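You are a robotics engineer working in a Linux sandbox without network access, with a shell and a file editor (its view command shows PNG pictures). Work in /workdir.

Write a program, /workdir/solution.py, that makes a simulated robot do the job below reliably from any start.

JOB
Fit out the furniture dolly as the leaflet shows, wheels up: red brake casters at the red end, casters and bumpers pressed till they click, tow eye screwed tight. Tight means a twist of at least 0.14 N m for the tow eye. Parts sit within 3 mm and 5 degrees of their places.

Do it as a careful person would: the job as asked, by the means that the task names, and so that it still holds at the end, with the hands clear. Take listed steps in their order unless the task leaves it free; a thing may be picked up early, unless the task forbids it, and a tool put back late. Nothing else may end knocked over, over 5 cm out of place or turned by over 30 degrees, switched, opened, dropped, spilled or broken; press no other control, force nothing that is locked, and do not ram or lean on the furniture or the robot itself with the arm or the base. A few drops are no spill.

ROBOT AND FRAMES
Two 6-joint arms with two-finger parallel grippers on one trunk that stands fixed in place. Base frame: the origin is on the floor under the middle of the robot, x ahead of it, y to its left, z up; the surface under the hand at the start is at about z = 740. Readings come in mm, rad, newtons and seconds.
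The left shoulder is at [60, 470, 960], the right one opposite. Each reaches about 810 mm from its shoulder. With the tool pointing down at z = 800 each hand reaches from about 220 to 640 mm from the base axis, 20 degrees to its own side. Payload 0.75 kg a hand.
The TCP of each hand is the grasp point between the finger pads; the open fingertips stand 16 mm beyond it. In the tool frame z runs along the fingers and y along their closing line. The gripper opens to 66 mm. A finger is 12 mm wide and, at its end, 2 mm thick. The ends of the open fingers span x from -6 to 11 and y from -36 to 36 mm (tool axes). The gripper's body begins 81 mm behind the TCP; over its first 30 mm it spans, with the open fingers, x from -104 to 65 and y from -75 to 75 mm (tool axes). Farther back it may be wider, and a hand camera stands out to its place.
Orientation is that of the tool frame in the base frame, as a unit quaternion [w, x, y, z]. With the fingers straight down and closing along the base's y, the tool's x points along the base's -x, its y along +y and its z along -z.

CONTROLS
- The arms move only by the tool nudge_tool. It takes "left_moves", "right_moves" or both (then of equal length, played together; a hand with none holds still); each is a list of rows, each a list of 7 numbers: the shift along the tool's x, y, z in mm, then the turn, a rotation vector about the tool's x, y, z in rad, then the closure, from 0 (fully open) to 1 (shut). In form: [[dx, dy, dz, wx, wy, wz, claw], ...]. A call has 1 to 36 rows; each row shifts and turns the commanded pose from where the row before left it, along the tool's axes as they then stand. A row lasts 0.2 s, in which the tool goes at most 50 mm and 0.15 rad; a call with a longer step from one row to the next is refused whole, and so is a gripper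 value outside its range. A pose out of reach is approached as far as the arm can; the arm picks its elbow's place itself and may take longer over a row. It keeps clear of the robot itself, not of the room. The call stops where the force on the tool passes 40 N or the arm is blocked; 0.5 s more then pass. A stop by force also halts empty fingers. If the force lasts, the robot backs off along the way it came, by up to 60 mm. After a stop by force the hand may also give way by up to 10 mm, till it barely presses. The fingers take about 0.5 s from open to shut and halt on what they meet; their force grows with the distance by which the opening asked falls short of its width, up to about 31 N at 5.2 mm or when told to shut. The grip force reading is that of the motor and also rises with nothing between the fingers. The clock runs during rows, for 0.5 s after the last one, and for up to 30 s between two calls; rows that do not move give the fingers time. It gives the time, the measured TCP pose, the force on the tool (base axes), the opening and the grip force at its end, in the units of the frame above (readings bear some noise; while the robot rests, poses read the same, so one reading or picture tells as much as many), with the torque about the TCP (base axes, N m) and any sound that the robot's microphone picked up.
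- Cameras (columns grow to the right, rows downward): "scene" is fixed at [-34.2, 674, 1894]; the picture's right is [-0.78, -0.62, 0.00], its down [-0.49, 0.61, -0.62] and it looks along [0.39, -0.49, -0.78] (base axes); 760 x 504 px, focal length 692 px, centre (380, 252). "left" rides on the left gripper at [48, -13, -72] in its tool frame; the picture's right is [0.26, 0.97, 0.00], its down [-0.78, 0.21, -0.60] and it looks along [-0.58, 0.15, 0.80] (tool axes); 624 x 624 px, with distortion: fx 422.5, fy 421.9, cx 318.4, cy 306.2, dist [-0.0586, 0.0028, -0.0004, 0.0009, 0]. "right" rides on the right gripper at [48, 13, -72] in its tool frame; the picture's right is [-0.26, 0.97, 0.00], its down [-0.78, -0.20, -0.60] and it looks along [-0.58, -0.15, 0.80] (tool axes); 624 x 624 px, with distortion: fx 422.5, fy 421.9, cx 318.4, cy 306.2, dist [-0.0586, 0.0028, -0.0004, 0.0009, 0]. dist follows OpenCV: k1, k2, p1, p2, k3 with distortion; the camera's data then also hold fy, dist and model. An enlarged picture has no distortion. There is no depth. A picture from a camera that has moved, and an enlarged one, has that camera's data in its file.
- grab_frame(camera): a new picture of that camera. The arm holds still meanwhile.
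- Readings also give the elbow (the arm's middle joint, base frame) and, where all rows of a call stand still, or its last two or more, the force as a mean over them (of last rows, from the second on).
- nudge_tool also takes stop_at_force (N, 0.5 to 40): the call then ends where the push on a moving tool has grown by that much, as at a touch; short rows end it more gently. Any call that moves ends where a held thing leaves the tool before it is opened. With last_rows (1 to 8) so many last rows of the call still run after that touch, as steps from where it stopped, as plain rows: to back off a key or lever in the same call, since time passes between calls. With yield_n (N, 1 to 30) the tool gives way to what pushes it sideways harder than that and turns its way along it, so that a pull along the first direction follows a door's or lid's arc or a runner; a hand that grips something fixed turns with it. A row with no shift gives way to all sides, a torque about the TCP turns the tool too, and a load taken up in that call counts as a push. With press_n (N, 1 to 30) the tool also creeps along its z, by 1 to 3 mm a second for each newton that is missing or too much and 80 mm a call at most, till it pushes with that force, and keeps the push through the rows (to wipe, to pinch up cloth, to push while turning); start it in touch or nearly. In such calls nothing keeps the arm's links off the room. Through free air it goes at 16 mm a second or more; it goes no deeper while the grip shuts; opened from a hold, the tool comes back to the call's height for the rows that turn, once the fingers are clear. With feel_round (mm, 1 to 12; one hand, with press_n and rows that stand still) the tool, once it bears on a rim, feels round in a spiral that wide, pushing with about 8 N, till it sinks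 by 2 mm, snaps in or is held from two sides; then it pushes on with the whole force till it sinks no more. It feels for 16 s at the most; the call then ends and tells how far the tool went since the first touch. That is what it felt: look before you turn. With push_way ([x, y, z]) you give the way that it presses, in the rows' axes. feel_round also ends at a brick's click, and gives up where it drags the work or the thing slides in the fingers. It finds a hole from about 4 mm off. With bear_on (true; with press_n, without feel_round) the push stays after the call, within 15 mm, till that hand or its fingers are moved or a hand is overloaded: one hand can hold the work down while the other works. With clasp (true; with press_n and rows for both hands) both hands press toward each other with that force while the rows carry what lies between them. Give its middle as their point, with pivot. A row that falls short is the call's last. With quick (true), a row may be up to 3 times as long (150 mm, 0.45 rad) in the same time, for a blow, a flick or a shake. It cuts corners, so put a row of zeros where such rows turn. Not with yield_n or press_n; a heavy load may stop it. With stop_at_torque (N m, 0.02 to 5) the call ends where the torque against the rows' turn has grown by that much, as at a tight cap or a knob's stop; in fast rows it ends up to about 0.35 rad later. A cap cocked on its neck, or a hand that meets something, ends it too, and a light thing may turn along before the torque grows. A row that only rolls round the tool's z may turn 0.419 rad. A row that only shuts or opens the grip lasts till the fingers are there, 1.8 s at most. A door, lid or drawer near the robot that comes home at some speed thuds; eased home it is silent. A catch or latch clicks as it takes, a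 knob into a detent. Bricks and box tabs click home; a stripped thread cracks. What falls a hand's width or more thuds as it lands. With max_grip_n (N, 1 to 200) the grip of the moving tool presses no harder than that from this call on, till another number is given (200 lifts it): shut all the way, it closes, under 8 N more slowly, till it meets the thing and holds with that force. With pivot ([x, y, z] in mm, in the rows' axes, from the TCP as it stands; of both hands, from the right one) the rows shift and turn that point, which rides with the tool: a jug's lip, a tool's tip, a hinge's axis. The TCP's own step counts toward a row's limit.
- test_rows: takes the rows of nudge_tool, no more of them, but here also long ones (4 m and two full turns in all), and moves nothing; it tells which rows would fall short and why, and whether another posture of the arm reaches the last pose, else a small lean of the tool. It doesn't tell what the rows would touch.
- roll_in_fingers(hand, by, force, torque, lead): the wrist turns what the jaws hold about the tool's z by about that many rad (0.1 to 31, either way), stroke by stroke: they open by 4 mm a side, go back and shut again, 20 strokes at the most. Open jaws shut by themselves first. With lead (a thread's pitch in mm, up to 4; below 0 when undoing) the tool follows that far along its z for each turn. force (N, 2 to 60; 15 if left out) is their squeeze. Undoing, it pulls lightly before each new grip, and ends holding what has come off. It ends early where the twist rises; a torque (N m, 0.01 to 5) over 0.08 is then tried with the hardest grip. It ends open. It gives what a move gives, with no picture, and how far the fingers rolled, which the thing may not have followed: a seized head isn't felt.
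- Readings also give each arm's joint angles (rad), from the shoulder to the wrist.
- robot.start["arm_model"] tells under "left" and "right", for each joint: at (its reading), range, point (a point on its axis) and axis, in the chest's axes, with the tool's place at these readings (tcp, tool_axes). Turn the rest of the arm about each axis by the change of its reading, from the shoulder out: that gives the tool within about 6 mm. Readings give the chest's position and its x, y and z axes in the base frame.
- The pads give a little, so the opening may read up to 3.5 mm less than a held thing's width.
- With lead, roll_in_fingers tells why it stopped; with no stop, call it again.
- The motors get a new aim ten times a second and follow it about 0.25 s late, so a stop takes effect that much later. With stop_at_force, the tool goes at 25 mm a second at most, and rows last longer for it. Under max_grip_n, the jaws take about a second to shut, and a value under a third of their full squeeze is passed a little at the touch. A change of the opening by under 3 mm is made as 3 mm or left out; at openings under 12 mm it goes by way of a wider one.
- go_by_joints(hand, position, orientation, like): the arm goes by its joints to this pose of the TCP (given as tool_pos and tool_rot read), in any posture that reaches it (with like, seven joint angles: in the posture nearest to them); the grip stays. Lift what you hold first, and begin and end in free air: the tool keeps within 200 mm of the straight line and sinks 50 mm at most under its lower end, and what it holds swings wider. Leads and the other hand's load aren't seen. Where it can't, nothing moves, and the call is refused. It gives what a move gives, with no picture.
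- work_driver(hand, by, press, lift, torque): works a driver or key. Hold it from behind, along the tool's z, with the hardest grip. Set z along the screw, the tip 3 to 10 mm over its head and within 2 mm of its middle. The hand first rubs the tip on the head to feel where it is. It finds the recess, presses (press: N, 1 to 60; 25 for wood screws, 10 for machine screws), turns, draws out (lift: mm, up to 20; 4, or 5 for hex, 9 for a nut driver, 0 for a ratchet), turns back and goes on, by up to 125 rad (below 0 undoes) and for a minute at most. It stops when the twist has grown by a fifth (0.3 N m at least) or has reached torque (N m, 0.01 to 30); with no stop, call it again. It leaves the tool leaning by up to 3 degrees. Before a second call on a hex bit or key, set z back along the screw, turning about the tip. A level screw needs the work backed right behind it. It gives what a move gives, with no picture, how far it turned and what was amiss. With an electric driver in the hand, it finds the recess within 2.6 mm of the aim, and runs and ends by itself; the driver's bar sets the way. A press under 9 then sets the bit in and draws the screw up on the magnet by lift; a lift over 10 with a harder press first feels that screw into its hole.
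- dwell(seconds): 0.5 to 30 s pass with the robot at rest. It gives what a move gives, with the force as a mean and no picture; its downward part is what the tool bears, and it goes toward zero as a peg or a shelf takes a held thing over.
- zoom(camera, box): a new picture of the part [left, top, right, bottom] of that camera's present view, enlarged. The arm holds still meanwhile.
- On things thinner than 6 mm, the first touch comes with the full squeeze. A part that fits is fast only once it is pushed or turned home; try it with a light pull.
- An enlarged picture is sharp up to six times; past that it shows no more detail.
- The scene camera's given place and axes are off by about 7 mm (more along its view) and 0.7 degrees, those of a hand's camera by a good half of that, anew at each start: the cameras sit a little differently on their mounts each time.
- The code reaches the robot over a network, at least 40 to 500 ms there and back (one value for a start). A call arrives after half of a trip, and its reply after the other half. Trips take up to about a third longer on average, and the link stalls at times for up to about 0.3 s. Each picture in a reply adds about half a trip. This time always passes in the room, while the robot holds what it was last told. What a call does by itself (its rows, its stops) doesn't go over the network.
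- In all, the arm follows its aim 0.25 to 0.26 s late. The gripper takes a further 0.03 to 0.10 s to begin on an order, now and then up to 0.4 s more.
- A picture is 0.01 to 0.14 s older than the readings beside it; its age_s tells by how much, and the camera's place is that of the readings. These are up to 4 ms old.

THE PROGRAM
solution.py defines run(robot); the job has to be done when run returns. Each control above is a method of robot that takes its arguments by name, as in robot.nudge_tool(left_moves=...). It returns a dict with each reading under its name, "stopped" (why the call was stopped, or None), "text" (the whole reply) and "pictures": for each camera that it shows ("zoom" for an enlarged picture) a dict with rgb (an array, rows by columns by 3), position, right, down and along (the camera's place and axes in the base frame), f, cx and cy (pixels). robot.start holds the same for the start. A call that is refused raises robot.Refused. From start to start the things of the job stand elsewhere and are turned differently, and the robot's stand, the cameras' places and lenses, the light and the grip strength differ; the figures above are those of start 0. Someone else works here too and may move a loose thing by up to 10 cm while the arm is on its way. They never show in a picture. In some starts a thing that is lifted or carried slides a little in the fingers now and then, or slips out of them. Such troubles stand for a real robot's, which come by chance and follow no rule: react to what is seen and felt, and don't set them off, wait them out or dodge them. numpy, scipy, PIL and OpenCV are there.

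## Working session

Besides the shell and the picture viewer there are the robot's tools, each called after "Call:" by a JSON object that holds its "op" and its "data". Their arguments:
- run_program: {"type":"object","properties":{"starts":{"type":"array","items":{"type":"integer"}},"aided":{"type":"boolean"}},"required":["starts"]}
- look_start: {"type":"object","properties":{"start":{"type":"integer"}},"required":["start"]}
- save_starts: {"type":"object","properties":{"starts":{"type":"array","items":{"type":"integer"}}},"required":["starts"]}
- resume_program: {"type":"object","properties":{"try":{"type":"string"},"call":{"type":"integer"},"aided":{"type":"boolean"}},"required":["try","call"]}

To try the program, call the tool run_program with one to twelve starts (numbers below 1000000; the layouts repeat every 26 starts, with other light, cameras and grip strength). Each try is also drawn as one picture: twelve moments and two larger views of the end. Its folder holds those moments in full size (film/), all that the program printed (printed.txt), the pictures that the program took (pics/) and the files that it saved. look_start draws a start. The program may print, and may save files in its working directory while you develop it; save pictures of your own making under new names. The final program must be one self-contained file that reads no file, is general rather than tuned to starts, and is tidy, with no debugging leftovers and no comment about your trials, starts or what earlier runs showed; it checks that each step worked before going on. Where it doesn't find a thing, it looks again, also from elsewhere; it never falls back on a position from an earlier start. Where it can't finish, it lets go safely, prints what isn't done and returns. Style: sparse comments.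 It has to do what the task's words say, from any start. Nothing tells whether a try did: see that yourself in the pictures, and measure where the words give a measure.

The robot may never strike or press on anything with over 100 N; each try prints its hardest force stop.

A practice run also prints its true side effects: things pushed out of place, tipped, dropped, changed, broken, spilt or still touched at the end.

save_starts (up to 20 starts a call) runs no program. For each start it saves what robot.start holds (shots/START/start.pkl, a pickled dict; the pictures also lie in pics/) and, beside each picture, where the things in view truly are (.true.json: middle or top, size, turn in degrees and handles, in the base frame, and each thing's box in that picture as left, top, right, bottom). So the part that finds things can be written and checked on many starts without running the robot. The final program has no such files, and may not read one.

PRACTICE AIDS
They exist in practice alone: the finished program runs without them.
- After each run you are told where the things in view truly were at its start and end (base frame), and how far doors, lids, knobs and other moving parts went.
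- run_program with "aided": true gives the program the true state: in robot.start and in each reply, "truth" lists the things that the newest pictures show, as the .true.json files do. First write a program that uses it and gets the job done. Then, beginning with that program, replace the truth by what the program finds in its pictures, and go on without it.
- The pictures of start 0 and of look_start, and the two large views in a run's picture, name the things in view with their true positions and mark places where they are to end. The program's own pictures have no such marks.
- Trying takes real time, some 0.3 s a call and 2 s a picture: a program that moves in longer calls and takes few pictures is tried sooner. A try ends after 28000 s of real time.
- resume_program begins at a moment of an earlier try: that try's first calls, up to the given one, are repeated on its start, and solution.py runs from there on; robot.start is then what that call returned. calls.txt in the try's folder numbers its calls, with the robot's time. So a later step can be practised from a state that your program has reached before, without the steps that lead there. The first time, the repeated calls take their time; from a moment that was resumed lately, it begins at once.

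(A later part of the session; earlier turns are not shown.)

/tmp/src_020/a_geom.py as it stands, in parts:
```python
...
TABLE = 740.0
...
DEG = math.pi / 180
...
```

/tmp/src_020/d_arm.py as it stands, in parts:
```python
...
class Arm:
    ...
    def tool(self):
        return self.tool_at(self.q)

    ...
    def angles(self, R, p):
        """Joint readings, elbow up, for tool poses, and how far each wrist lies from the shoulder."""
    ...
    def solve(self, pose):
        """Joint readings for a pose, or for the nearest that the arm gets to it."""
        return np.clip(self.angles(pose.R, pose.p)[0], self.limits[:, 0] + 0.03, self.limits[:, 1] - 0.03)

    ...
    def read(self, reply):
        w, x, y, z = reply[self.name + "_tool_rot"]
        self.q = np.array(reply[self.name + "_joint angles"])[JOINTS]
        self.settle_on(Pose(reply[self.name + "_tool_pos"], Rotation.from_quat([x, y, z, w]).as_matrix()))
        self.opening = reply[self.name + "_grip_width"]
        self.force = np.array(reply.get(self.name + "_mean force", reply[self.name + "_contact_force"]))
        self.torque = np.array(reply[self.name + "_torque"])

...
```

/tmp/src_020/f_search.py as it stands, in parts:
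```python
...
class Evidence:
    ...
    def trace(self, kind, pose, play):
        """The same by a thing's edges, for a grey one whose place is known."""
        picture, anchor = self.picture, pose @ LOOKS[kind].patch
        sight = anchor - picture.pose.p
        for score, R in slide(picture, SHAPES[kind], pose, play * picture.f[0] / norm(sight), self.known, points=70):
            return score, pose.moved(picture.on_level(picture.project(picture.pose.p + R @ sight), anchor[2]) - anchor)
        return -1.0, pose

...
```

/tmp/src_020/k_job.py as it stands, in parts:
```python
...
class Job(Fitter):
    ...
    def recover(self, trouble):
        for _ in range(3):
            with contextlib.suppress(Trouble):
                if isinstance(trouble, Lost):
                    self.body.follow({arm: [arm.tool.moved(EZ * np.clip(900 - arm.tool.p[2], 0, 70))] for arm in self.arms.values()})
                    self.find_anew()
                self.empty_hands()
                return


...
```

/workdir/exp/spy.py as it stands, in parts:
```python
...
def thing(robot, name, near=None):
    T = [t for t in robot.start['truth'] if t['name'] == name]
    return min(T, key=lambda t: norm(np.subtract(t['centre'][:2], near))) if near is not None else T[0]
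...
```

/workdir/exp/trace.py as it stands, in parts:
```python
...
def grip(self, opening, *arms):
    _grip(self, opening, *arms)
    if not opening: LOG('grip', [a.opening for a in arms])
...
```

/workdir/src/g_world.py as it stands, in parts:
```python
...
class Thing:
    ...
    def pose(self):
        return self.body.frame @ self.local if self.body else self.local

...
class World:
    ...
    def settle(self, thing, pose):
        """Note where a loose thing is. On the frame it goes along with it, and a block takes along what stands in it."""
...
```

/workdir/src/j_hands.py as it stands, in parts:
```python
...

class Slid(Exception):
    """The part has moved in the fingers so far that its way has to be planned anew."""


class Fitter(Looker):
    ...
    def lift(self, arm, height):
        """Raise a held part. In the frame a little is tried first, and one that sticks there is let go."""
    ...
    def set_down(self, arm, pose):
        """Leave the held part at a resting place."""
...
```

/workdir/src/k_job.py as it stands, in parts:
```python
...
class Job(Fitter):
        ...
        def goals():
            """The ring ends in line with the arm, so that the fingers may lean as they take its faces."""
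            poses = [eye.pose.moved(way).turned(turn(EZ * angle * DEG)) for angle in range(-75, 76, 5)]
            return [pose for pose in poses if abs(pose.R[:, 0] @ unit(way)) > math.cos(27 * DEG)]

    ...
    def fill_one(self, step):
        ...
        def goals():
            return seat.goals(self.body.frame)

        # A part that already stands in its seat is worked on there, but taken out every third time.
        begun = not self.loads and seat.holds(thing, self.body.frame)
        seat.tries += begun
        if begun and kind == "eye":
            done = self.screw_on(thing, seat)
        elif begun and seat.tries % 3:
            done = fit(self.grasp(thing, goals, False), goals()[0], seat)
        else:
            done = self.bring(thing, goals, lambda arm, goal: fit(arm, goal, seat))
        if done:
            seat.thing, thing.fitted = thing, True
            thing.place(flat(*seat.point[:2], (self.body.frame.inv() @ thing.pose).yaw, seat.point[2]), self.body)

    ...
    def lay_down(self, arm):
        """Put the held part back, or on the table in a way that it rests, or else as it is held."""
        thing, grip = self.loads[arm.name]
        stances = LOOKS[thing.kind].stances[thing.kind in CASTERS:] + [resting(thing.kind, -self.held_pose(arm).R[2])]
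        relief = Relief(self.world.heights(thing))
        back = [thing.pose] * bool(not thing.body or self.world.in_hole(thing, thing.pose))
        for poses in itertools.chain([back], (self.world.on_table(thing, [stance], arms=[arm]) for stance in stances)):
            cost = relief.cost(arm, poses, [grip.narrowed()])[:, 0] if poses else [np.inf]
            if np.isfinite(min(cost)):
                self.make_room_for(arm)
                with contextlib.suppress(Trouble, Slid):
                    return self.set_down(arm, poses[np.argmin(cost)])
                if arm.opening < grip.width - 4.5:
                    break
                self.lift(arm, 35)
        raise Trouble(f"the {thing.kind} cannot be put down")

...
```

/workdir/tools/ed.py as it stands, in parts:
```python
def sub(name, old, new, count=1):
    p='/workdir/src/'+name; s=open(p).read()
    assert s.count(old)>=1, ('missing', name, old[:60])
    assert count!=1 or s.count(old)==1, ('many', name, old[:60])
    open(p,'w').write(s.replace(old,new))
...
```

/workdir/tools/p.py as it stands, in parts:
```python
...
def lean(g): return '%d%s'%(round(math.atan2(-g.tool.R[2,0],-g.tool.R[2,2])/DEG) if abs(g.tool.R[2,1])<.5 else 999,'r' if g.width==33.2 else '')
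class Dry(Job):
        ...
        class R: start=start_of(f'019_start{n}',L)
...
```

```bash
cd /workdir; cat src/d_arm.py src/e_body.py; cat exp/trace.py
```

```text
# ---------------------------------------------------------------- one arm

JOINTS = [0, 1, 3, 4, 5, 6]
OPENING = 66.0
STIFFNESS = vec(70, 220, 250, 50, 60, 10)           # N m per rad
LAG_RISING = vec(-3, -15, -7, -3, -4, -3) / 1000    # reading less aim, of a joint that has just moved that way
LAG_FALLING = vec(3, 27, 5, 3, 4, 4) / 1000
SLACK = vec(1, 2, 2, 2, 2, 4) / 1000                # smaller moves of a joint are not tried
LONGEST = 600.0                                     # from the shoulder to the wrist


def stretch_cost(span):
    return (np.maximum(span - 555, 0) / 30) ** 2


class Arm:
    """Kinematics and readings of one arm. Poses are true ones, by the calibration, unless called read."""

    def __init__(self, name, start):
        model, self.name = start["arm_model"][name], name
        self.limits = np.array(model["range"])[JOINTS]
        self.points = np.array(model["point"])[JOINTS] + start["chest position"]
        self.axes, self.rest = unit(np.array(model["axis"])[JOINTS]), np.array(model["at"])[JOINTS]
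        self.end = Pose(np.add(model["tcp"], start["chest position"]), Rotation.from_matrix(np.array(model["tool_axes"]).T).as_matrix())
        self.points, self.axes, self.end = self.chain(np.zeros(6))
        self.rest = np.zeros(6)
        self.shoulder = self.points[1]
        self.signs = np.sign(self.axes[:, 1] + self.axes[:, 2])
        upper = self.points[2] - self.shoulder
        self.upper, self.crook = norm(upper), math.atan2(upper[0], upper[2])
        self.fore, self.hand = norm(self.points[4] - self.points[2]), norm(self.end.p - self.points[4])
        self.errors = np.zeros(15)   # joint offsets, shift of the stand, shift and turn of the camera
        self.claw = 0.0
        self.read(start)
        self.lose_aim()
        self.given_mount = self.read_pose.inv() @ Picture(start["pictures"][name]).given

    def chain(self, q):
        moved, points, axes = Pose(), [], []
        for point, axis, angle in zip(self.points, self.axes, q - self.rest):
            points.append(moved @ point)
            axes.append(moved.R @ axis)
            moved = moved @ Pose().turned(turn(axis * angle), point)
        return np.array(points), np.array(axes), moved @ self.end

    def forward(self, q):
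        return self.chain(q)[2]

    def jacobian(self, q, point=None):
        points, axes, tool = self.chain(q)
        return np.vstack([np.cross(axes, (tool.p if point is None else point) - points).T, axes.T])

    def tool_at(self, q, errors=None):
        errors = self.errors if errors is None else errors
        return self.forward(q + errors[:6]).moved(errors[6:9])

    def mount(self, errors=None):
        errors = self.errors if errors is None else errors
        return self.given_mount @ Pose(errors[9:12], turn(errors[12:]))

    @property
    def tool(self):
        return self.tool_at(self.q)

    def shapes(self, q, opening):
        """The hand and the long links, roughly, as (solids, pose) pairs."""
        points, axes, tool = self.chain(q + self.errors[:6])
        scene = [(hand_shapes(opening), tool.moved(self.errors[6:9]))]
        for a, b in ((points[1], points[2]), (points[2], points[4])):
            way = unit(b - a)
            link = box((-45, norm(b - a) + 30), (-52, 52), (-45, 45), "finger")
            scene.append(([link], Pose(a, np.stack([way, axes[1], np.cross(way, axes[1])], 1))))
        return scene

    def angles(self, R, p):
        """Joint readings, elbow up, for tool poses, and how far each wrist lies from the shoulder."""
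        x, y, z = np.moveaxis(p - self.hand * R[..., 2] - self.shoulder - self.errors[6:9], -1, 0)
        span, azimuth = np.sqrt(x * x + y * y + z * z), np.arctan2(y, x)
        reached = np.minimum(span, self.upper + self.fore - 1.5)
        bend = np.arccos(np.clip((reached ** 2 - self.upper ** 2 - self.fore ** 2) / (2 * self.upper * self.fore), -1, 1))
        lean = np.arctan2(np.hypot(x, y), z) - np.arctan2(self.fore * np.sin(bend), self.upper + self.fore * np.cos(bend))
        rest = np.swapaxes(turns(EZ, azimuth) @ turns(EY, lean + bend), -1, -2) @ R
        q = np.stack([azimuth, lean - self.crook, bend + self.crook, np.arctan2(rest[..., 1, 2], rest[..., 0, 2]),
                      np.arccos(np.clip(rest[..., 2, 2], -1, 1)), np.arctan2(rest[..., 2, 1], -rest[..., 2, 0])], -1)
        return q * self.signs - self.errors[:6], span

    def solve(self, pose):
        """Joint readings for a pose, or for the nearest that the arm gets to it."""
        return np.clip(self.angles(pose.R, pose.p)[0], self.limits[:, 0] + 0.03, self.limits[:, 1] - 0.03)

    def strain(self, R, p):
        """How awkward tool poses are for the arm; infinite beyond its reach."""
        q, span = self.angles(R, p)
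        room = np.minimum(q - self.limits[:, 0], self.limits[:, 1] - q).min(-1)
        cost = stretch_cost(span) + (np.maximum(25 * DEG - q[..., 4], 0) / (12 * DEG)) ** 2
        cost += (q[..., 3] / (100 * DEG)) ** 4 + (np.maximum(0.45 - room, 0) * 3) ** 2
        return np.where((span > 190) & (span < LONGEST) & (room > 0.1) & (q[..., 4] > 10 * DEG), cost, np.inf)

    def read(self, reply):
        w, x, y, z = reply[self.name + "_tool_rot"]
        self.q = np.array(reply[self.name + "_joint angles"])[JOINTS]
        self.settle_on(Pose(reply[self.name + "_tool_pos"], Rotation.from_quat([x, y, z, w]).as_matrix()))
        self.opening = reply[self.name + "_grip_width"]
        self.force = np.array(reply.get(self.name + "_mean force", reply[self.name + "_contact_force"]))
        self.torque = np.array(reply[self.name + "_torque"])

    def settle_on(self, read_pose):
        """Sharpen the rounded joint readings with a reading of the tool's pose."""
        weights = vec(1, 1, 1, 200, 200, 200)
        J = self.jacobian(self.q) * weights[:, None]
        miss = gap(read_pose, self.forward(self.q)) * weights
        self.q = self.q + np.linalg.solve(J.T @ J + 400 * np.eye(6), J.T @ miss)
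        self.read_pose = read_pose

    def line(self, q_from, q_to):
        """Joint readings along a straight line of the TCP, a row apart."""
        a, b = self.tool_at(q_from), self.tool_at(q_to)
        sweep = np.abs(q_to - q_from)
        steps = math.ceil(max(norm(b.p - a.p) / 28, norm(rotvec(b.R @ a.R.T)) / 0.13, sweep.max() / 0.16, 1))
        path = []
        for share in np.arange(1, steps) / steps:
            blend = q_from + share * (q_to - q_from)
            path.append(self.solve(Pose(a.p + share * (b.p - a.p), self.tool_at(blend).R)))
        return path + [q_to]

    def lose_aim(self):
        self.aim, self.push, self.run, self.doubt = self.q.copy(), np.zeros(6), np.zeros(6), 20.0

    def rows(self, path, force=None, point=None):
        """Rows that lead the soft joints along a path of readings and then push with a force at a point."""
        aims, at = [self.aim + self.push], self.q
        self.run = np.zeros(6)
        self.doubt += 0.12 + (np.abs(path[-1] - at).max() / 0.15) ** 2
        self.push = np.zeros(6) if force is None else self.jacobian(self.q, point)[:3].T @ force / 1000 / STIFFNESS
        for q in path:
            step = np.where(np.abs(q - at) > SLACK, q - at, 0)
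            self.aim = np.where(step != 0, q - np.where(step > 0, LAG_RISING, LAG_FALLING), self.aim)
            self.run = step + self.run * (self.run * step >= 0)
            at = at + step
            aims.append(self.aim + self.push)
        return self.rows_through(aims)

    def relaxed(self):
        """Rows that bring the aim back to where the joints bear on nothing."""
        before = self.aim + self.push
        self.aim, self.push, self.run = self.q - (LAG_RISING + LAG_FALLING) / 2, np.zeros(6), np.zeros(6)
        return self.rows_through(np.linspace(before, self.aim, 3))

    def rows_through(self, aims):
        poses, rows = [self.forward(q) for q in aims], []
        for a, b in zip(poses, poses[1:]):
            parts = math.ceil(max(norm(b.p - a.p) / 48, norm(rotvec(a.R.T @ b.R)) / 0.145, 1))
            for k in range(parts):
                step = a.toward(b, k / parts).inv() @ a.toward(b, (k + 1) / parts)
                rows.append([*map(float, step.p), *map(float, rotvec(step.R)), float(self.claw)])
        return rows

    def twist(self, angle):
        """A row that turns the aim about the tool's z, whether or not the tool has followed so far."""
        self.aim[5] += angle * self.signs[5]
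        return [[0.0] * 5 + [angle, float(self.claw)]]

    @property
    def roll(self):
        return self.q[5] * self.signs[5]

    @property
    def stride(self):
        """How far the aim may be lowered at a time without pressing hard on what is met."""
        return np.clip(3.5 * np.sum(self.jacobian(self.q)[2] ** 2 / STIFFNESS) / 1000, 3, 6)

    def rolled(self, angle, sink=0.0):
        """Joint readings, a row apart, for a turn about the tool's z."""
        start = self.solve(self.tool.moved(-EZ * sink)) if sink else self.q
        return [start + np.eye(6)[5] * self.signs[5] * part for part in np.linspace(0, angle, 1 + math.ceil(abs(angle) / 0.14))[1:]]

    def rested_freely(self):
        """After a move through free air the readings tell where the aim lies, but for the scatter of each move."""
        lag, trust = self.q - self.aim, self.doubt / (self.doubt + 1)
        edge = np.where(self.run > 0, LAG_RISING, LAG_FALLING)
        self.aim = self.aim + trust * (lag - np.where(np.abs(self.run) > 3 * SLACK, edge, np.clip(lag, LAG_RISING, LAG_FALLING)))
        self.doubt = trust

    def still(self, count):
        return [[0.0] * 6 + [float(self.claw)]] * count


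# ---------------------------------------------------------------- both arms, the cameras and their calibration

def downward(yaw, tilt=0.0):
    """Fingers down with the camera looking along `yaw`; a tilt swings the fingers that way too."""
    return turn(EZ * yaw) @ turn(-EY * tilt) @ np.diag([-1.0, 1.0, -1.0])


def outline_mask(picture, scene, margin):
    mask = np.zeros(picture.hidden.shape, np.uint8)
    for solids, pose in scene:
        for solid in solids:
            ends = picture.pose.inv() @ pose @ solid.ends
            seen = (ends[:, :1] + np.linspace(0, 1, 9)[:, None] * (ends[:, 1:] - ends[:, :1])).reshape(-1, 3)
            seen = seen[np.all(np.abs(seen[:, :2]) < 1.5 * seen[:, 2:], 1)]
            if len(seen) > 2:
                cv2.fillConvexPoly(mask, cv2.convexHull(np.rint(picture.pixels(seen)).astype(np.int32)), 1)
    return cv2.dilate(mask, np.ones((2 * margin + 1,) * 2, np.uint8)) > 0


def colour_cast(picture):
    """Gains that make the picture's plain grey surfaces grey."""
    rgb = picture.rgb[::4, ::4].reshape(-1, 3)
    rgb = rgb[(rgb.min(1) > 60) & (rgb.max(1) < 245)]
    gains = np.ones(3)
    for width in (0.3, 0.15, 0.08):
        tint = rgb * gains / (rgb * gains).mean(1, keepdims=True)
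        plain = np.ptp(tint, axis=1) < width
        if plain.sum() > 300:
            gains /= np.median(tint[plain], 0)
    return gains.astype(np.float32)


class Trouble(Exception):
    """A step did not go as it should."""


class Lost(Trouble):
    """The frame or a block is not where it was, or the hand has met something unforeseen."""


class Body:
    ARM_DOUBT = np.r_[vec(0.8, 1, 1.2, 2.5, 2.5, 2.5) * DEG, [6] * 3, 3, 3, 7, [0.3 * DEG] * 3]
    SCENE_DOUBT = np.r_[5, 5, 9, [0.5 * DEG] * 3]
    FRAME_DOUBT = vec(60, 60, 15 * DEG)
    SLOTS = {"left": slice(0, 15), "right": slice(15, 30), "scene": slice(30, 36), "frame": slice(36, 39)}

    def __init__(self, robot):
        self.robot = robot
        self.arms = {name: Arm(name, robot.start) for name in HANDS}
        self.state = np.zeros(39)
        self.cov = np.diag(np.r_[self.ARM_DOUBT, self.ARM_DOUBT, self.SCENE_DOUBT, self.FRAME_DOUBT] ** 2)
        for name, arm in self.arms.items():
            arm.errors = self.state[self.SLOTS[name]]
        self.first_pictures = robot.start["pictures"]
        self.gains = {name: colour_cast(Picture(data)) for name, data in self.first_pictures.items()}
        self.clicks = 0

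    @property
    def frame(self):
        return flat(*self.state[self.SLOTS["frame"]])

    def reset_frame(self, pose, shift, spin):
        slot = self.SLOTS["frame"]
        self.state[slot] = (*pose.p[:2], pose.yaw)
        self.cov[slot], self.cov[:, slot] = 0, 0
        self.cov[slot, slot] = np.diag(vec(shift, shift, spin * DEG) ** 2)

    def doubt_frame(self, shift, spin):
        slot = self.SLOTS["frame"]
        self.cov[slot, slot] += np.diag(vec(shift, shift, spin * DEG) ** 2)

    def doubt_arm(self, arm, shift):
        """The readings are off by a little more or less in each posture."""
        slot = np.arange(len(self.state))[self.SLOTS[arm.name]][6:9]
        self.cov[slot, slot] += shift ** 2

    def call(self, control, **arguments):
        reply = getattr(self.robot, control)(**arguments)
        if "left_tool_pos" in reply:
            for arm in self.arms.values():
                arm.read(reply)
        self.clicks += "snap" in str(reply.get("heard"))
        return reply

    def play(self, moves, **options):
        """Play rows for one arm or both; gives the reason if they were stopped."""
        count = max(map(len, moves.values()))
        for first in range(0, count, 36):
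            rows = {arm.name + "_moves": (rows + arm.still(count - len(rows)))[first:first + 36] for arm, rows in moves.items()}
            stopped = self.call("nudge_tool", **rows, **options)["stopped"]
            if stopped:
                for arm in moves:
                    arm.lose_aim()
                return stopped

    def follow(self, routes):
        """Lead arms in straight lines through poses, pausing at the corners."""
        moves = {}
        for arm, poses in routes.items():
            path = [arm.q]
            for pose in poses:
                line = arm.line(path[-1], arm.solve(pose))
                path += line + line[-1:]
            moves[arm] = arm.rows(path[1:])
        stopped = self.play(moves)
        if stopped:
            raise (Trouble if "left the tool" in stopped else Lost)(stopped)
        for arm in routes:
            arm.rested_freely()

    def trim(self, arm, pose, point=(0, 0, 12), sideways=0.8, upright=1.5, tries=4):
        """Work off what is left between the tool and a pose nearby, as seen at a point that rides with the tool."""
        for attempt in range(tries + 1):
            at = arm.tool @ point
            miss = np.r_[pose @ point - at, gap(pose, arm.tool)[3:]]
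            if norm(miss[:2]) < sideways and abs(miss[2]) < upright and norm(miss[3:]) < 1.2 * DEG:
                return True
            if attempt < tries:
                weights = vec(1, 1, 0.8 / upright, 35, 35, 35)
                J = arm.jacobian(arm.q, at) * weights[:, None]
                options = []
                for used in ([0, 1, 2, 3, 4, 5], [0, 2, 3, 4, 5], [0, 3, 4, 5], [3, 4, 5]):
                    step = np.zeros(6)
                    step[used] = np.linalg.solve(J[:, used].T @ J[:, used] + 30 * np.eye(len(used)), J[:, used].T @ (miss * weights))
                    options.append((norm(J @ step - miss * weights) ** 2 + 0.35 * len(used), step))
                self.play({arm: arm.rows([arm.q + min(options, key=lambda option: option[0])[1]]) + arm.still(1)})
                arm.rested_freely()
        return False

    def grip(self, opening, *arms):
        """Set the fingers; an opening of 0 grips. Before they let go, the push is taken off."""
        moves = {}
        for arm in arms:
            moves[arm] = arm.relaxed() + arm.still(2) if arm.claw == 1 and opening else []
            arm.claw = max(1 - opening / OPENING, 0)
            moves[arm] += arm.still(3)
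        self.play(moves)

    def camera_pose(self, picture, state):
        errors = state[self.SLOTS[picture.camera]]
        if picture.camera == "scene":
            return picture.given @ Pose(errors[:3], turn(errors[3:]))
        arm = self.arms[picture.camera]
        return arm.tool_at(picture.q, errors) @ arm.mount(errors)

    def develop(self, camera, data):
        picture = Picture(data)
        picture.camera = camera
        picture.rgb *= self.gains[camera]
        if camera != "scene":
            picture.q, picture.opening = self.arms[camera].q, self.arms[camera].opening
        picture.postures = {name: (arm.q, arm.opening) for name, arm in self.arms.items()}
        self.aim(picture)
        return picture

    def aim(self, picture):
        """Give a picture its camera's pose by the present calibration."""
        picture.pose = self.camera_pose(picture, self.state)
        if picture.camera != "scene":
            picture.tool = picture.pose @ self.arms[picture.camera].mount().inv()
            hand = finger_shapes(picture.opening) + carriage_shapes(picture.opening + 10)
            picture.hidden = outline_mask(picture, [(hand, picture.tool)], 4)
        else:
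            picture.hidden = np.zeros_like(picture.hidden)
        for name, (q, opening) in picture.postures.items():
            if name != picture.camera:
                picture.hidden |= outline_mask(picture, self.arms[name].shapes(q, opening), 3)

    def photo(self, camera, box=None):
        if box is None:
            return self.develop(camera, self.call("grab_frame", camera=camera)["pictures"][camera])
        return self.develop(camera, self.call("zoom", camera=camera, box=[int(v) for v in box])["pictures"]["zoom"])

    def learn(self, picture, fit, placed, noise):
        """Kalman update from a fit of something whose pose follows from the state."""
        def miss(state):
            return gap(picture.pose @ self.camera_pose(picture, state).inv() @ placed(state), fit.pose)

        information = np.linalg.solve(4 * np.eye(6) + fit.information @ noise, fit.information)
        before, state = self.state.copy(), self.state.copy()
        for _ in range(2):
            left = miss(state)
            H = np.stack([(miss(state + 1e-5 * e) - left) / 1e-5 for e in np.eye(len(state))], 1)
            gain = self.cov @ H.T @ np.linalg.solve(np.eye(6) + information @ H @ self.cov @ H.T, information)
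            innovation = H @ (state - before) - left
            state = before + gain @ innovation
        surprise = innovation @ np.linalg.solve(np.eye(6) + information @ H @ self.cov @ H.T, information) @ innovation
        return state, self.cov - gain @ H @ self.cov, surprise

    def accept(self, state, cov):
        self.state[:], self.cov = state, (cov + cov.T) / 2

    def calibrate_mount(self, picture):
        """Find how the camera sits on its mount from the open fingers that it sees."""
        arm, slot = self.arms[picture.camera], self.SLOTS[picture.camera]
        picture.rgb = np.maximum(picture.rgb, 0.45 * np.percentile(picture.rgb, 85))
        picture.hidden[:] = False
        picture.hidden[440:] = True
        cov = about(spread((4, 4, 8), 0.3, axes=picture.pose.R), picture.tool.p - picture.pose.p)
        guesses = [picture.tool.moved(picture.pose.R[:, 2] * depth) for depth in range(-20, 21, 5)]
        fit = locate(picture, finger_shapes(picture.opening), guesses, cov, 66, tries=4)
        if fit.score > 0.4:
            self.accept(*self.learn(picture, fit, lambda state: arm.tool_at(picture.q, state[slot]), spread(0.3, 1.0))[:2])
        self.aim(picture)
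        return fit


# ================================================================ development only
import pickle, time as _time, os, traceback, json
np.set_printoptions(precision=1, suppress=True, linewidth=220)
cv2.setNumThreads(1)
class Spy:
    def __init__(s, robot):
        s.robot, s.start, s.Refused, s.n, s.t, s.truth = robot, robot.start, robot.Refused, 0, 0, {}
        s.note('start', {}, robot.start)
    def note(s, name, kw, r):
        d = {k: v for k, v in r.items() if k not in ('pictures', 'text')}
        d['pics'] = {k: {a: b for a, b in v.items() if a != 'rgb'} for k, v in r.get('pictures', {}).items()}
        with open('log.pkl', 'ab') as f: pickle.dump((name, kw, d), f)
        s.t = r.get('t', s.t)
        if r.get('heard'): LOG('  HEARD', r['heard'])
        if r.get('stopped'): LOG('  STOPPED', r['stopped'][:90])
        if 'truth' in r and r.get('pictures'): s.truth = r['truth']
    def __getattr__(s, name):
        def f(**kw):
            r = getattr(s.robot, name)(**kw); s.n += 1; s.note(name, kw, r)
            return r
        return f
SPY = None; DEPTH = [0]
def LOG(*a):
    with open('trace.txt', 'a') as f: print('%4d %4.0f' % ((SPY.n, SPY.t) if SPY else (0, 0)), ' ' * DEPTH[0], *a, file=f)
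def brief(x):
    if isinstance(x, Pose): return '(%.0f,%.0f,%.0f|%.0f/%.0f)' % (*x.p[:2], x.p[2] - TABLE, x.yaw / DEG, tilt_of(x.R) / DEG)
    if isinstance(x, Hole): return brief(x.pose)
    if isinstance(x, Thing): return x.kind + brief(x.pose)
    if isinstance(x, Arm): return x.name[0].upper()
    if isinstance(x, Seat): return 'seat%s' % x.point[:2].astype(int).tolist()
    if isinstance(x, Grip): return 'grip%.0f' % (math.atan2(-x.tool.R[2, 0], -x.tool.R[2, 2]) / DEG)
    if isinstance(x, Shift): return brief(x.path[0]) + '->' + brief(x.path[-1]) + str([brief(g.tool) for g in x.grips.values()])
    if isinstance(x, (float, np.floating)): return '%.1f' % x
    if isinstance(x, (str, int, bool, np.bool_, np.ndarray)) or x is None: return str(x)
    if isinstance(x, tuple): return '(' + ' '.join(map(brief, x)) + ')'
    return ''
def traced(cls, name, before=True):
    f = getattr(cls, name)
    def g(*a, **k):
        text = name + ' ' + ' '.join(filter(None, map(brief, a[1:])))
        if before: LOG(text)
        DEPTH[0] += 1
        try: r = f(*a, **k)
        except (Trouble, Slid) as e:
            DEPTH[0] -= 1
            if not getattr(e, 'told', 0): LOG('!!', type(e).__name__, name, str(e)[:80]); e.told = 1
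            raise
        DEPTH[0] -= 1
        if r is not None or not before: LOG(name if before else text, '=', brief(r))
        return r
    setattr(cls, name, g)
for _n in 'take set_down stand_in approach screw_on enter press_home drop_in screw_in tighten hand_over slide_frame wriggle lay_down survey scene_views shift_frame empty_hands'.split(): traced(Job, _n)
for _n in 'cheapest sits find_frame see_eye_in wind'.split(): traced(Job, _n, False)
for _n in ('first', 'next'): traced(Route, _n, False)
_NAME = {id(v): k for k, v in SHAPES.items()}
_TRUE = {'frame': ('dolly frame', (0, 0, 20)), 'bushing': ('caster bushing', (0, 0, -9)), 'bumper': ('end bumper', (0, 0, 13)), 'eye': ('tow eye', (0, 0, 14.5)),
         'plain caster': ('plain caster', (2.5, 0, 10)), 'brake caster': ('brake caster', (12, 0, 10)), 'tray': ('scrap tray', (0, 0, 14)),
         'bushing block': ('bushing block', (0, 0, 17)), 'caster block': ('caster block', (0, 0, 17))}
def true_miss(kind, pose):
    T = [t for t in SPY.truth if t['name'] == _TRUE[kind][0]]; c = pose @ _TRUE[kind][1]
    if not T: return ''
    t = min(T, key=lambda t: norm(c - t['centre']))
    return 'true%s/%s' % (np.round(t['centre'] - c).astype(int).tolist(), t.get('tilt', 0))
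_locate = locate; FITS = []
def locate(picture, solids, guesses, *a, **k):
    fit = _locate(picture, solids, guesses, *a, **k); kind = _NAME.get(id(solids))
    if kind: mark(picture, kind, fit, guesses[0])
    return fit
def mark(picture, kind, fit, guess):
        g = gap(fit.pose, guess); solids = SHAPES[kind]
        LOG('.', kind, '%.2f/%d' % (fit.score, fit.count), 'moved', g[:3], '%.0fdeg' % (norm(g[3:]) / DEG), true_miss(kind, fit.pose))
        picture.__dict__.setdefault('marks', []).append(np.rint(Edges(picture, solids, fit.pose, (), 6.0).pixels).astype(int))
        img = np.clip(picture.rgb, 0, 255).astype(np.uint8)
        for m, marks in enumerate(picture.marks):
            for x, y in marks: img[max(y, 0):y + 2, max(x, 0):x + 2] = ((0, 255, 0), (0, 200, 255), (255, 0, 255))[m % 3]
        cv2.imwrite('v%04d.jpg' % picture.__dict__.setdefault('number', SPY.n), img[..., ::-1], [cv2.IMWRITE_JPEG_QUALITY, 80])
_find_eye = find_eye
def find_eye(picture, guesses, play, others, cov=None):
    fit = _find_eye(picture, guesses, play, others, cov)
    if picture.camera != 'scene' and fit.score > .5 or len(guesses) in (1, 9, 69): mark(picture, 'eye', fit, guesses[len(guesses) // 2])
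    return fit
_lower = Job.lower
def tip_text(self, arm, goal):
    tip = -EZ * TIP[self.carried(arm.name).kind]; held = self.held_pose(arm); out = unit((goal.p - arm.shoulder) * (1, 1, 0)); d = held @ tip - goal @ tip
    return 'rad %.1f tan %.1f h %.1f %.1fdeg F %s open %.1f' % (d @ out, d @ np.cross(EZ, out), self.height_over(arm, goal), norm(gap(held, goal)[3:5]) / DEG, arm.force, arm.opening)
def lower(self, arm, goal, height, force=0.0, rise=0.0):
    h = _lower(self, arm, goal, height, force, rise)
    LOG('lower to %.1f f%.0f:' % (height, force), tip_text(self, arm, goal)); return h
Job.lower = lower
_stir = Job.stir
def stir(self, arm, goal):
    h = _stir(self, arm, goal)
    LOG('stir:', tip_text(self, arm, goal)); return h
_push_along = Job.push_along
def push_along(self, arm, goal, path, force):
    q = arm.q; h = _push_along(self, arm, goal, path, force)
    if abs(q[5] - arm.q[5]) > .2: LOG('turned:', tip_text(self, arm, goal))
    return h
Job.push_along = push_along
Job.stir = stir
_trim = Body.trim
def trim(self, arm, pose, point=(0, 0, 12), **k):
    n = SPY.n; m0 = pose @ point - arm.tool @ point; r = _trim(self, arm, pose, point, **k)
    LOG('trim', SPY.n - n, m0, '->', pose @ point - arm.tool @ point); return r
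Body.trim = trim
_grip = Body.grip
def grip(self, opening, *arms):
    _grip(self, opening, *arms)
    if not opening: LOG('grip', [a.opening for a in arms])
Body.grip = grip
_survey = Job.survey
def survey(self):
    _survey(self); w = self.world
    LOG('frame', brief(self.body.frame), 'edges', w.front, w.left, 'missing', w.missing(WANTED), 'cpu %.0f' % _time.process_time())
    for t in w.things: LOG('  ', brief(t))
    for a in self.arms.values(): LOG(a.name, a.errors[:6] / DEG, a.errors[6:12], a.errors[12:] / DEG)
Job.survey = survey
class _P(pickle.Pickler):
    def persistent_id(s, o):
        if isinstance(o, Spy): return 'robot'
        if isinstance(o, type) and globals().get(o.__name__) is o and o.__module__.startswith(('<', '__main__', 'solution')): return o.__name__
def load_state(name, robot):
    u = type('U', (pickle.Unpickler,), {'persistent_load': lambda s, k: robot if k == 'robot' else globals()[k]})
    return u(open(name, 'rb')).load()
_fill = Job.fill_one
def fill_one(self, step):
    LOG('=== fill', step[0].kind, 'cpu %.0f' % _time.process_time())
    with open('state%04d.pkl' % SPY.n, 'wb') as f: _P(f).dump(self)
    if step[0].kind == STOP_AT: raise SystemExit
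    _fill(self, step)
Job.fill_one = fill_one
_run, _Job, STOP_AT, RESUME = run, Job, None, None
def run(robot):
    global SPY, Job
    SPY = Spy(robot)
    if RESUME:
        job = load_state(RESUME, SPY); SPY.n = int(RESUME[-8:-4])
        for h, arm in job.arms.items(): arm.errors = job.body.state[Body.SLOTS[h]]
        job.survey = lambda: None; Job = lambda robot: job
        _P.persistent_id = (lambda f: lambda s, o: '_Job' if o is _Job else 'none' if o is job.survey else f(s, o))(_P.persistent_id)
    try: _run(SPY)
    except SystemExit: pass
    except Exception: LOG(traceback.format_exc()); raise
    LOG('END cpu %.0f' % _time.process_time())
none = None
```

```bash
cd /workdir; cat tools/rp.py tools/bush.py tools/p.py tools/ed.py; ls runs | tail -30; ls /tmp/*.py | head -50
```

```text
exec(open('/workdir/tools/log.py').read())
import functools
getlog=functools.lru_cache(None)(readlog)
def job_at(run,n):
    f=max(f for f in glob.glob(f'/workdir/runs/{run}/state*.pkl') if int(f[-8:-4])<=n)
    u=type('U',(pickle.Unpickler,),{'persistent_load':lambda s,k:None if k in('robot','none') else globals()[k.strip('_')]})
    job=u(open(f,'rb')).load()
    for h,arm in job.arms.items(): arm.errors=job.body.state[Body.SLOTS[h]]
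    return job
@functools.lru_cache(None)
def picfiles(run):
    L=getlog(run); files=sorted((f for f in glob.glob(f'/workdir/runs/{run}/pics/*.png') if not os.path.basename(f).startswith('000')),key=lambda f:int(os.path.basename(f).split('_')[0]))
    return dict(zip([n for n,(c,k,d) in enumerate(L) if c in('grab_frame','zoom')],files))
def pic_at(job,run,n):
    L=getlog(run); last=next(d for c,k,d in L[n::-1] if 'left_tool_pos' in d)
    for a in job.arms.values(): a.read(last)
    return job.body.develop(L[n][1]['camera'],pdata(picfiles(run)[n]))
def truth_at(run,n,name=''):
    return [t for t in getlog(run)[n][2].get('truth',[]) if name in t['name']]
exec(open('/workdir/tools/rp.py').read())
import re
def attempts(run):
    L=getlog(run); lines=open(f'/workdir/runs/{run}/trace.txt').read().split('\n'); on=False; out=''
    for l in lines:
        m=re.match(r'\s*(\d+)\s+\d+\s+(.*)',l)
        if not m: continue
        n,t=int(m[1]),m[2]
        if t.startswith('drop_in') and '=' not in t: on=True; hand=t.split()[1]; seat=vec(*eval(t.split('seat')[1]),0); seat[1]=np.sign(seat[1])*82.5; out+=f'\n{run[-2:]} {n} {hand}:'
        elif t.startswith('drop_in =') or t.startswith('!!'):
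            if on: out+=' '+t[-5:]
            on=False
        elif on and (t.startswith(('lower','stir','turned','stand_in ='))):
            T=L[n][2].get('truth',[]); F=[x for x in T if x['name']=='dolly frame']; B=[x for x in T if x['name']=='caster bushing']
            if not F or not B: continue
            hole=flat(*F[0]['centre'][:2],F[0]['yaw']*DEG)@seat; b=min(B,key=lambda b:norm((b['centre']-hole)[:2]))
            o=unit((hole-vec(60,470 if hand=='L' else -470,0))*(1,1,0)); d=b['centre']-hole; dep=800-b['centre'][2]
            f=re.search(r'F \[\s*(\S+)\s+(\S+)\s+(\S+?)\s*\]',t); fz=float(f[3]) if f else 0
            if t.startswith('lower to 33'):
                last=f'\n     ({d@o:.1f},{d@np.cross(EZ,o):.1f}) t{b["tilt"]} y{(b["yaw"]-F[0]["yaw"]+45)%90-45:.0f} |'; continue
            if last: out+=last; last=''
            out+=' '+{'s':'S','t':'W'}.get(t[0],'')*(not t.startswith('stand'))+'R'*t.startswith('stand')+f'{dep:.0f}'+(f'/{b["tilt"]}' if b['tilt']>1 else '')+'*'*(fz>7)+(f'y{(b["yaw"]-F[0]["yaw"]+45)%90-45:.0f}' if t[0]=='t' else '')
    return out
for r in sys.argv[1:]: print(attempts(r))
# kinematic dry run of the job's planning on the offline worlds (/tmp/worldN.pkl from tools/t2.py)
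exec(open('/workdir/tools/fake.py').read())
def lean(g): return '%d%s'%(round(math.atan2(-g.tool.R[2,0],-g.tool.R[2,2])/DEG) if abs(g.tool.R[2,1])<.5 else 999,'r' if g.width==33.2 else '')
class Dry(Job):
    def __init__(s,n):
        L=readlog(f'019_start{n}')
        class R: start=start_of(f'019_start{n}',L)
        super().__init__(R); w=s.world; s.out=[]
        things,w.front,w.left,w.clear,w.beyond,state=pickle.load(open(f'/tmp/world{n}.pkl','rb')); s.body.state[:]=state
        w.things=[Thing(k,Pose(p,R)) for k,p,R in things]; w.leeway=70; w.first_yaw=s.body.frame.yaw
    def survey(s): pass
    def search(s,*a): pass
    def make_room_for(s,a): pass
    def recover(s,t): s.out.append('TROUBLE '+str(t)); s.loads={}; s.fails=getattr(s,'fails',0)+1; assert s.fails<2, ' '.join(s.out)
    def take(s,thing,goals,mounting):
        c,h,g,spin=Route(s.world,thing,goals(),mounting).first()
        if not np.isfinite(c): raise Trouble('unreachable %s %s'%(thing.kind,thing.pose.p))
        s.loads[h]=thing,g; s.out.append('%s%s%s%s(%.1f)'%('' if mounting else 'aside:'+thing.kind[:3],h[0].upper(),lean(g),'~%.0f'%(spin.yaw/DEG) if spin.yaw else '',c))
    def set_down(s,arm,pose):
        t,g=s.loads.pop(arm.name); s.world.settle(t,pose); s.out.append('>(%d,%d,%d/%d)'%(*pose.p[:2],pose.p[2]-TABLE,tilt_of(pose.R)/DEG))
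    def hand_over(s,giver,pose,taken):
        t,g=s.loads.pop(giver.name); s.loads[OTHER[giver.name]]=t,taken; s.out.append('='+OTHER[giver.name][0].upper()+lean(taken))
    def press_home(s,arm,goal,seat):
        tool=s.hold_at(arm,goal); t,g=s.loads.pop(arm.name); s.world.settle(t,goal); s.out.append('s%.0f;'%arm.angles(tool.R,tool.p)[1]); return True
    drop_in=screw_in=press_home
    def screw_on(s,thing,seat): s.out.append('screw_on'); return True
    def slide_frame(s,shift):
        d=shift.path[-1].p-shift.path[0].p; s.out.append('SHIFT[%d,%d,%d]'%(*d[:2],(shift.path[-1].yaw-shift.path[0].yaw)/DEG)); s.body.reset_frame(shift.path[-1],1,1)
    def fill_one(s,step):
        if step[0].kind!=getattr(s,'k',0): s.k=step[0].kind; s.out.append('\n   '+s.k[:6]+':')
        super().fill_one(step)
if __name__=='__main__':
  for n in map(int,sys.argv[1:]):
    j=Dry(n); t0=time.process_time()
    try: j.work()
    except (AssertionError,Gone) as e: j.out.append('FAILED %s'%(e if isinstance(e,Gone) else ''))
    print('==',n,'layout',n%26,'cpu %.0f'%(time.process_time()-t0),' '.join(j.out),flush=True)
def sub(name, old, new, count=1):
    p='/workdir/src/'+name; s=open(p).read()
    assert s.count(old)>=1, ('missing', name, old[:60])
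    assert count!=1 or s.count(old)==1, ('many', name, old[:60])
    open(p,'w').write(s.replace(old,new))
def between(name, a, b, new):
    p='/workdir/src/'+name; s=open(p).read(); i=s.index(a); j=s.index(b,i+1) if b else len(s)
    open(p,'w').write(s[:i]+new+s[j:])
017_start0
017_start12
017_start3
017_start4
017_start6
017_start9
018_start26
018_start29
018_start30
018_start31
018_start32
018_start34
019_start26
019_start34
019_start53
019_start54
019_start55
019_start56
019_start57
019_start58
019_start59
019_start61
019_start62
019_start63
020_start78
020_start80
020_start83
020_start86
020_start88
020_start89
/tmp/an.py
/tmp/b1.py
/tmp/b2.py
/tmp/b3.py
/tmp/c.py
/tmp/c1.py
/tmp/c10.py
/tmp/c11.py
/tmp/c12.py
/tmp/c2.py
/tmp/c3.py
/tmp/c4.py
/tmp/c5.py
/tmp/c6.py
/tmp/c7.py
/tmp/c8.py
/tmp/c9.py
/tmp/e.py
/tmp/e1.py
/tmp/e2.py
/tmp/e3.py
/tmp/e4.py
/tmp/ey.py
/tmp/ey2.py
/tmp/ey3.py
/tmp/ey4.py
/tmp/f1.py
/tmp/f2.py
/tmp/g.py
/tmp/h1.py
/tmp/le.py
/tmp/le2.py
/tmp/le3.py
/tmp/mkworld.py
/tmp/p.py
/tmp/q.py
/tmp/q1.py
/tmp/q2.py
/tmp/s1.py
/tmp/sol_015.py
/tmp/sv.py
/tmp/t.py
/tmp/t1.py
/tmp/t2.py
/tmp/t3.py
/tmp/t4.py
/tmp/u.py
/tmp/v.py
/tmp/w1.py
```

```bash
cd /workdir; cat > /tmp/e5.py <<'EOF'
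exec(open('/workdir/tools/ed.py').read())
sub('j_hands.py','class Slid(Exception):','class Slid(Trouble):')
sub('k_job.py','''                with contextlib.suppress(Trouble, Slid):
                    return self.set_down(arm, poses[np.argmin(cost)])
                if arm.opening < grip.width - 4.5:''','''                with contextlib.suppress(Trouble):
                    return self.set_down(arm, poses[np.argmin(cost)])
                if not self.loads or arm.opening < grip.width - 4.5:''')
sub('k_job.py','''            done = fit(self.grasp(thing, goals, False), goals()[0], seat)''','''            done = fit(self.grasp(thing, goals, False), max(goals(), key=lambda goal: np.trace(goal.R.T @ thing.pose.R)), seat)''')
s=open('/workdir/exp/trace.py').read()
s=s.replace("'take set_down stand_in","'take grasp draw_near ease_down find_anew come_up start_eye set_down stand_in")
s=s.replace("except (Trouble, Slid) as e","except Trouble as e")
open('/workdir/exp/trace.py','w').write(s)
s=open('/workdir/tools/p.py').read()
s=s.replace('''    def take(s,thing,goals,mounting):
        c,h,g,spin=Route''','''    def lift(s,*a): pass
    def push_along(s,arm,goal,path,force): arm.q=path[-1]; s.out.append('DRAW s%.0f'%arm.angles(arm.tool.R,arm.tool.p)[1])
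    def let_go(s,arm,pose): t,g=s.loads.pop(arm.name); s.world.settle(t,pose); s.out.append('>(%d,%d,%d/%d)'%(*pose.p[:2],pose.p[2]-TABLE,pose.yaw/DEG))
    def take(s,*a): s.grasp(*a)
    def grasp(s,thing,goals,mounting):
        c,h,g=Route''')
s=s.replace('''s.out.append('%s%s%s%s(%.1f)'%('' if mounting else 'aside:'+thing.kind[:3],h[0].upper(),lean(g),'~%.0f'%(spin.yaw/DEG) if spin.yaw else '',c))''','''s.out.append('%s%s%s(%.1f)'%('' if mounting else 'aside:'+thing.kind[:3],h[0].upper(),lean(g),c)); arm=s.arms[h]; arm.q=arm.solve(thing.pose@g.tool); return arm''')
open('/workdir/tools/p.py','w').write(s)
EOF
python3 /tmp/e5.py; (time python3 tools/p.py 57 26 34 53 54 55 > /tmp/pa.txt 2>&1 &) ; time python3 tools/p.py 56 58 59 61 62 63 2>&1 | cut -c1-260; sleep 5; cut -c1-260 /tmp/pa.txt
```

```text
== 56 layout 4 cpu 12 
   bumper: L15(0.1) s543; R28(0.1) s523; 
   eye: SHIFT[-180,-15,14] L5(3.4) s600; 
   bushin: L42(2.0) s568; L30(0.1) s546; L18(0.0) s438; L42(0.8) s501; 
   plain : R15(0.5) s515; R15(0.0) s383; 
   brake : R28(6.2) >(536,-243,32/0) R46(2.7) s576; R28(0.0) s534;
== 58 layout 6 cpu 10 
   bumper: L15(0.0) s460; SHIFT[-60,45,6] R15(4.9) >(351,-117,0/0) L38(1.9) s568; 
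   eye: L5(3.2) s595; 
   bushin: L30(0.9) s572; L18(0.0) s506; L18(0.0) s470; L18(0.0) s434; 
   plain : R38(2.3) s573; R15(0.0) s509; 
   brake : R28(6.7) >(460,-138,32/0) L46(3.2) s484; R15(5.8) >(487,-202,32/0) R46(2.8) s578;
== 59 layout 7 cpu 14 
   bumper: L15(0.0) s495; SHIFT[-120,-15,-339] R-15(6.1) >(387,9,0/0) L28(2.3) s550; 
   eye: L0(0.4) s491; 
   bushin: L42(1.2) s551; L30(0.0) s523; L18(0.0) s485; L18(0.0) s400; 
   plain : R0(5.6) >(446,-141,33/0) L46(2.6) s495; R28(2.3) s583; 
   brake : R-120(6.7) =L28 s501; R105(7.3) =L28 s532;
== 61 layout 9 cpu 6 
   bumper: L15(0.0) s496; SHIFT[-105,75,14] R28(5.8) >(342,-162,0/0) L38(2.3) s567; 
   eye: L0(2.5) s588; 
   bushin: L30(0.6) s566; L18(0.0) s504; L30(0.0) s510; L30(0.4) s446; 
   plain : R38(1.9) s571; R15(0.0) s503; 
   brake : SHIFT[-15,-150,0] R38(2.7) s578; R28(0.0) s509;
== 62 layout 10 cpu 31 
   bumper: L15(0.1) s538; aside:busL0(0.0) >(484,290,32/0) SHIFT[-135,0,28] R0(0.5) s539; 
   eye: L5(5.1) s608; 
   bushin: L0(3.0) >(263,43,41/0) R30(0.0) s517; L0(3.0) >(263,43,41/0) R18(0.0) s395; L18(0.0) s422; L18(0.0) s418; 
   plain : R28(0.1) s529; R105(8.6) =L46 s576; 
   brake : R38(1.7) s568; R15(0.0) s503;
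== 63 layout 11 cpu 33 
   bumper: L15(0.5) s388; SHIFT[-15,0,0] SHIFT[-45,0,0] R15(0.0) s500; 
   eye: L0(0.4) s442; 
   bushin: L30(0.1) s533; L18(0.0) s490; L18(0.0) s404; L18(0.0) s373; 
   plain : R-15(3.9) >(438,-106,32/0) L38(0.9) s509; R105(5.3) =L28 s414; 
   brake : R28(0.0) s514; R-70(10.8) >(355,-233,16/92) R105(5.3) =L28 s469;
== 57 layout 5 cpu 32 
   bumper: R15(0.0) s471; L15(1.4) s561; 
   eye: aside:eyeL42r(8.9) DRAW s566 >(599,184,34/127) SHIFT[-105,15,-6] L5(5.3) s585; 
   bushin: L30(0.0) s508; L0(3.0) >(341,76,41/0) R30(0.0) s493; L30(0.0) s500; R52(3.9) s441; 
   plain : R38(0.9) s564; R90(10.3) >(337,-288,16/92) R105(5.3) =L15 s436; 
   brake : R15(0.4) s455; R28(0.0) s449;
== 26 layout 0 cpu 7 
   bumper: L15(0.0) s519; aside:busL0(0.0) >(469,305,34/0) SHIFT[-75,59,-28] R46(4.9) s573; 
   eye: L5(3.2) s595; 
   bushin: L30(3.3) >(310,60,41/0) R30(0.0) s523; L30(0.9) s571; L18(0.0) s420; L18(0.2) s465; 
   plain : SHIFT[-15,-60,21] R28(0.2) s553; FAILED no plain caster is to be found
== 34 layout 8 cpu 5 
   bumper: L0(2.4) s458; R15(0.1) s537; 
   eye: L0(0.4) s491; 
   bushin: R30(0.2) s547; L18(0.0) s529; L30(0.1) s511; L30(0.2) s473; 
   plain : SHIFT[-105,-165,6] R28(0.6) s550; R28(0.4) s459; 
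   brake : R28(0.7) s501; R46(3.1) s413;
== 53 layout 1 cpu 7 
   bumper: L15(0.0) s517; SHIFT[-75,30,-28] R38(1.6) s562; 
   eye: L5(4.5) s610; 
   bushin: L42(1.9) s571; L30(0.1) s529; L18(0.0) s459; L30(0.4) s469; 
   plain : R38(1.1) s544; R15(0.0) s457; 
   brake : R46(4.2) s584; R15(0.0) s539;
real	1m54.857s
user	1m43.522s
sys	0m3.413s
```

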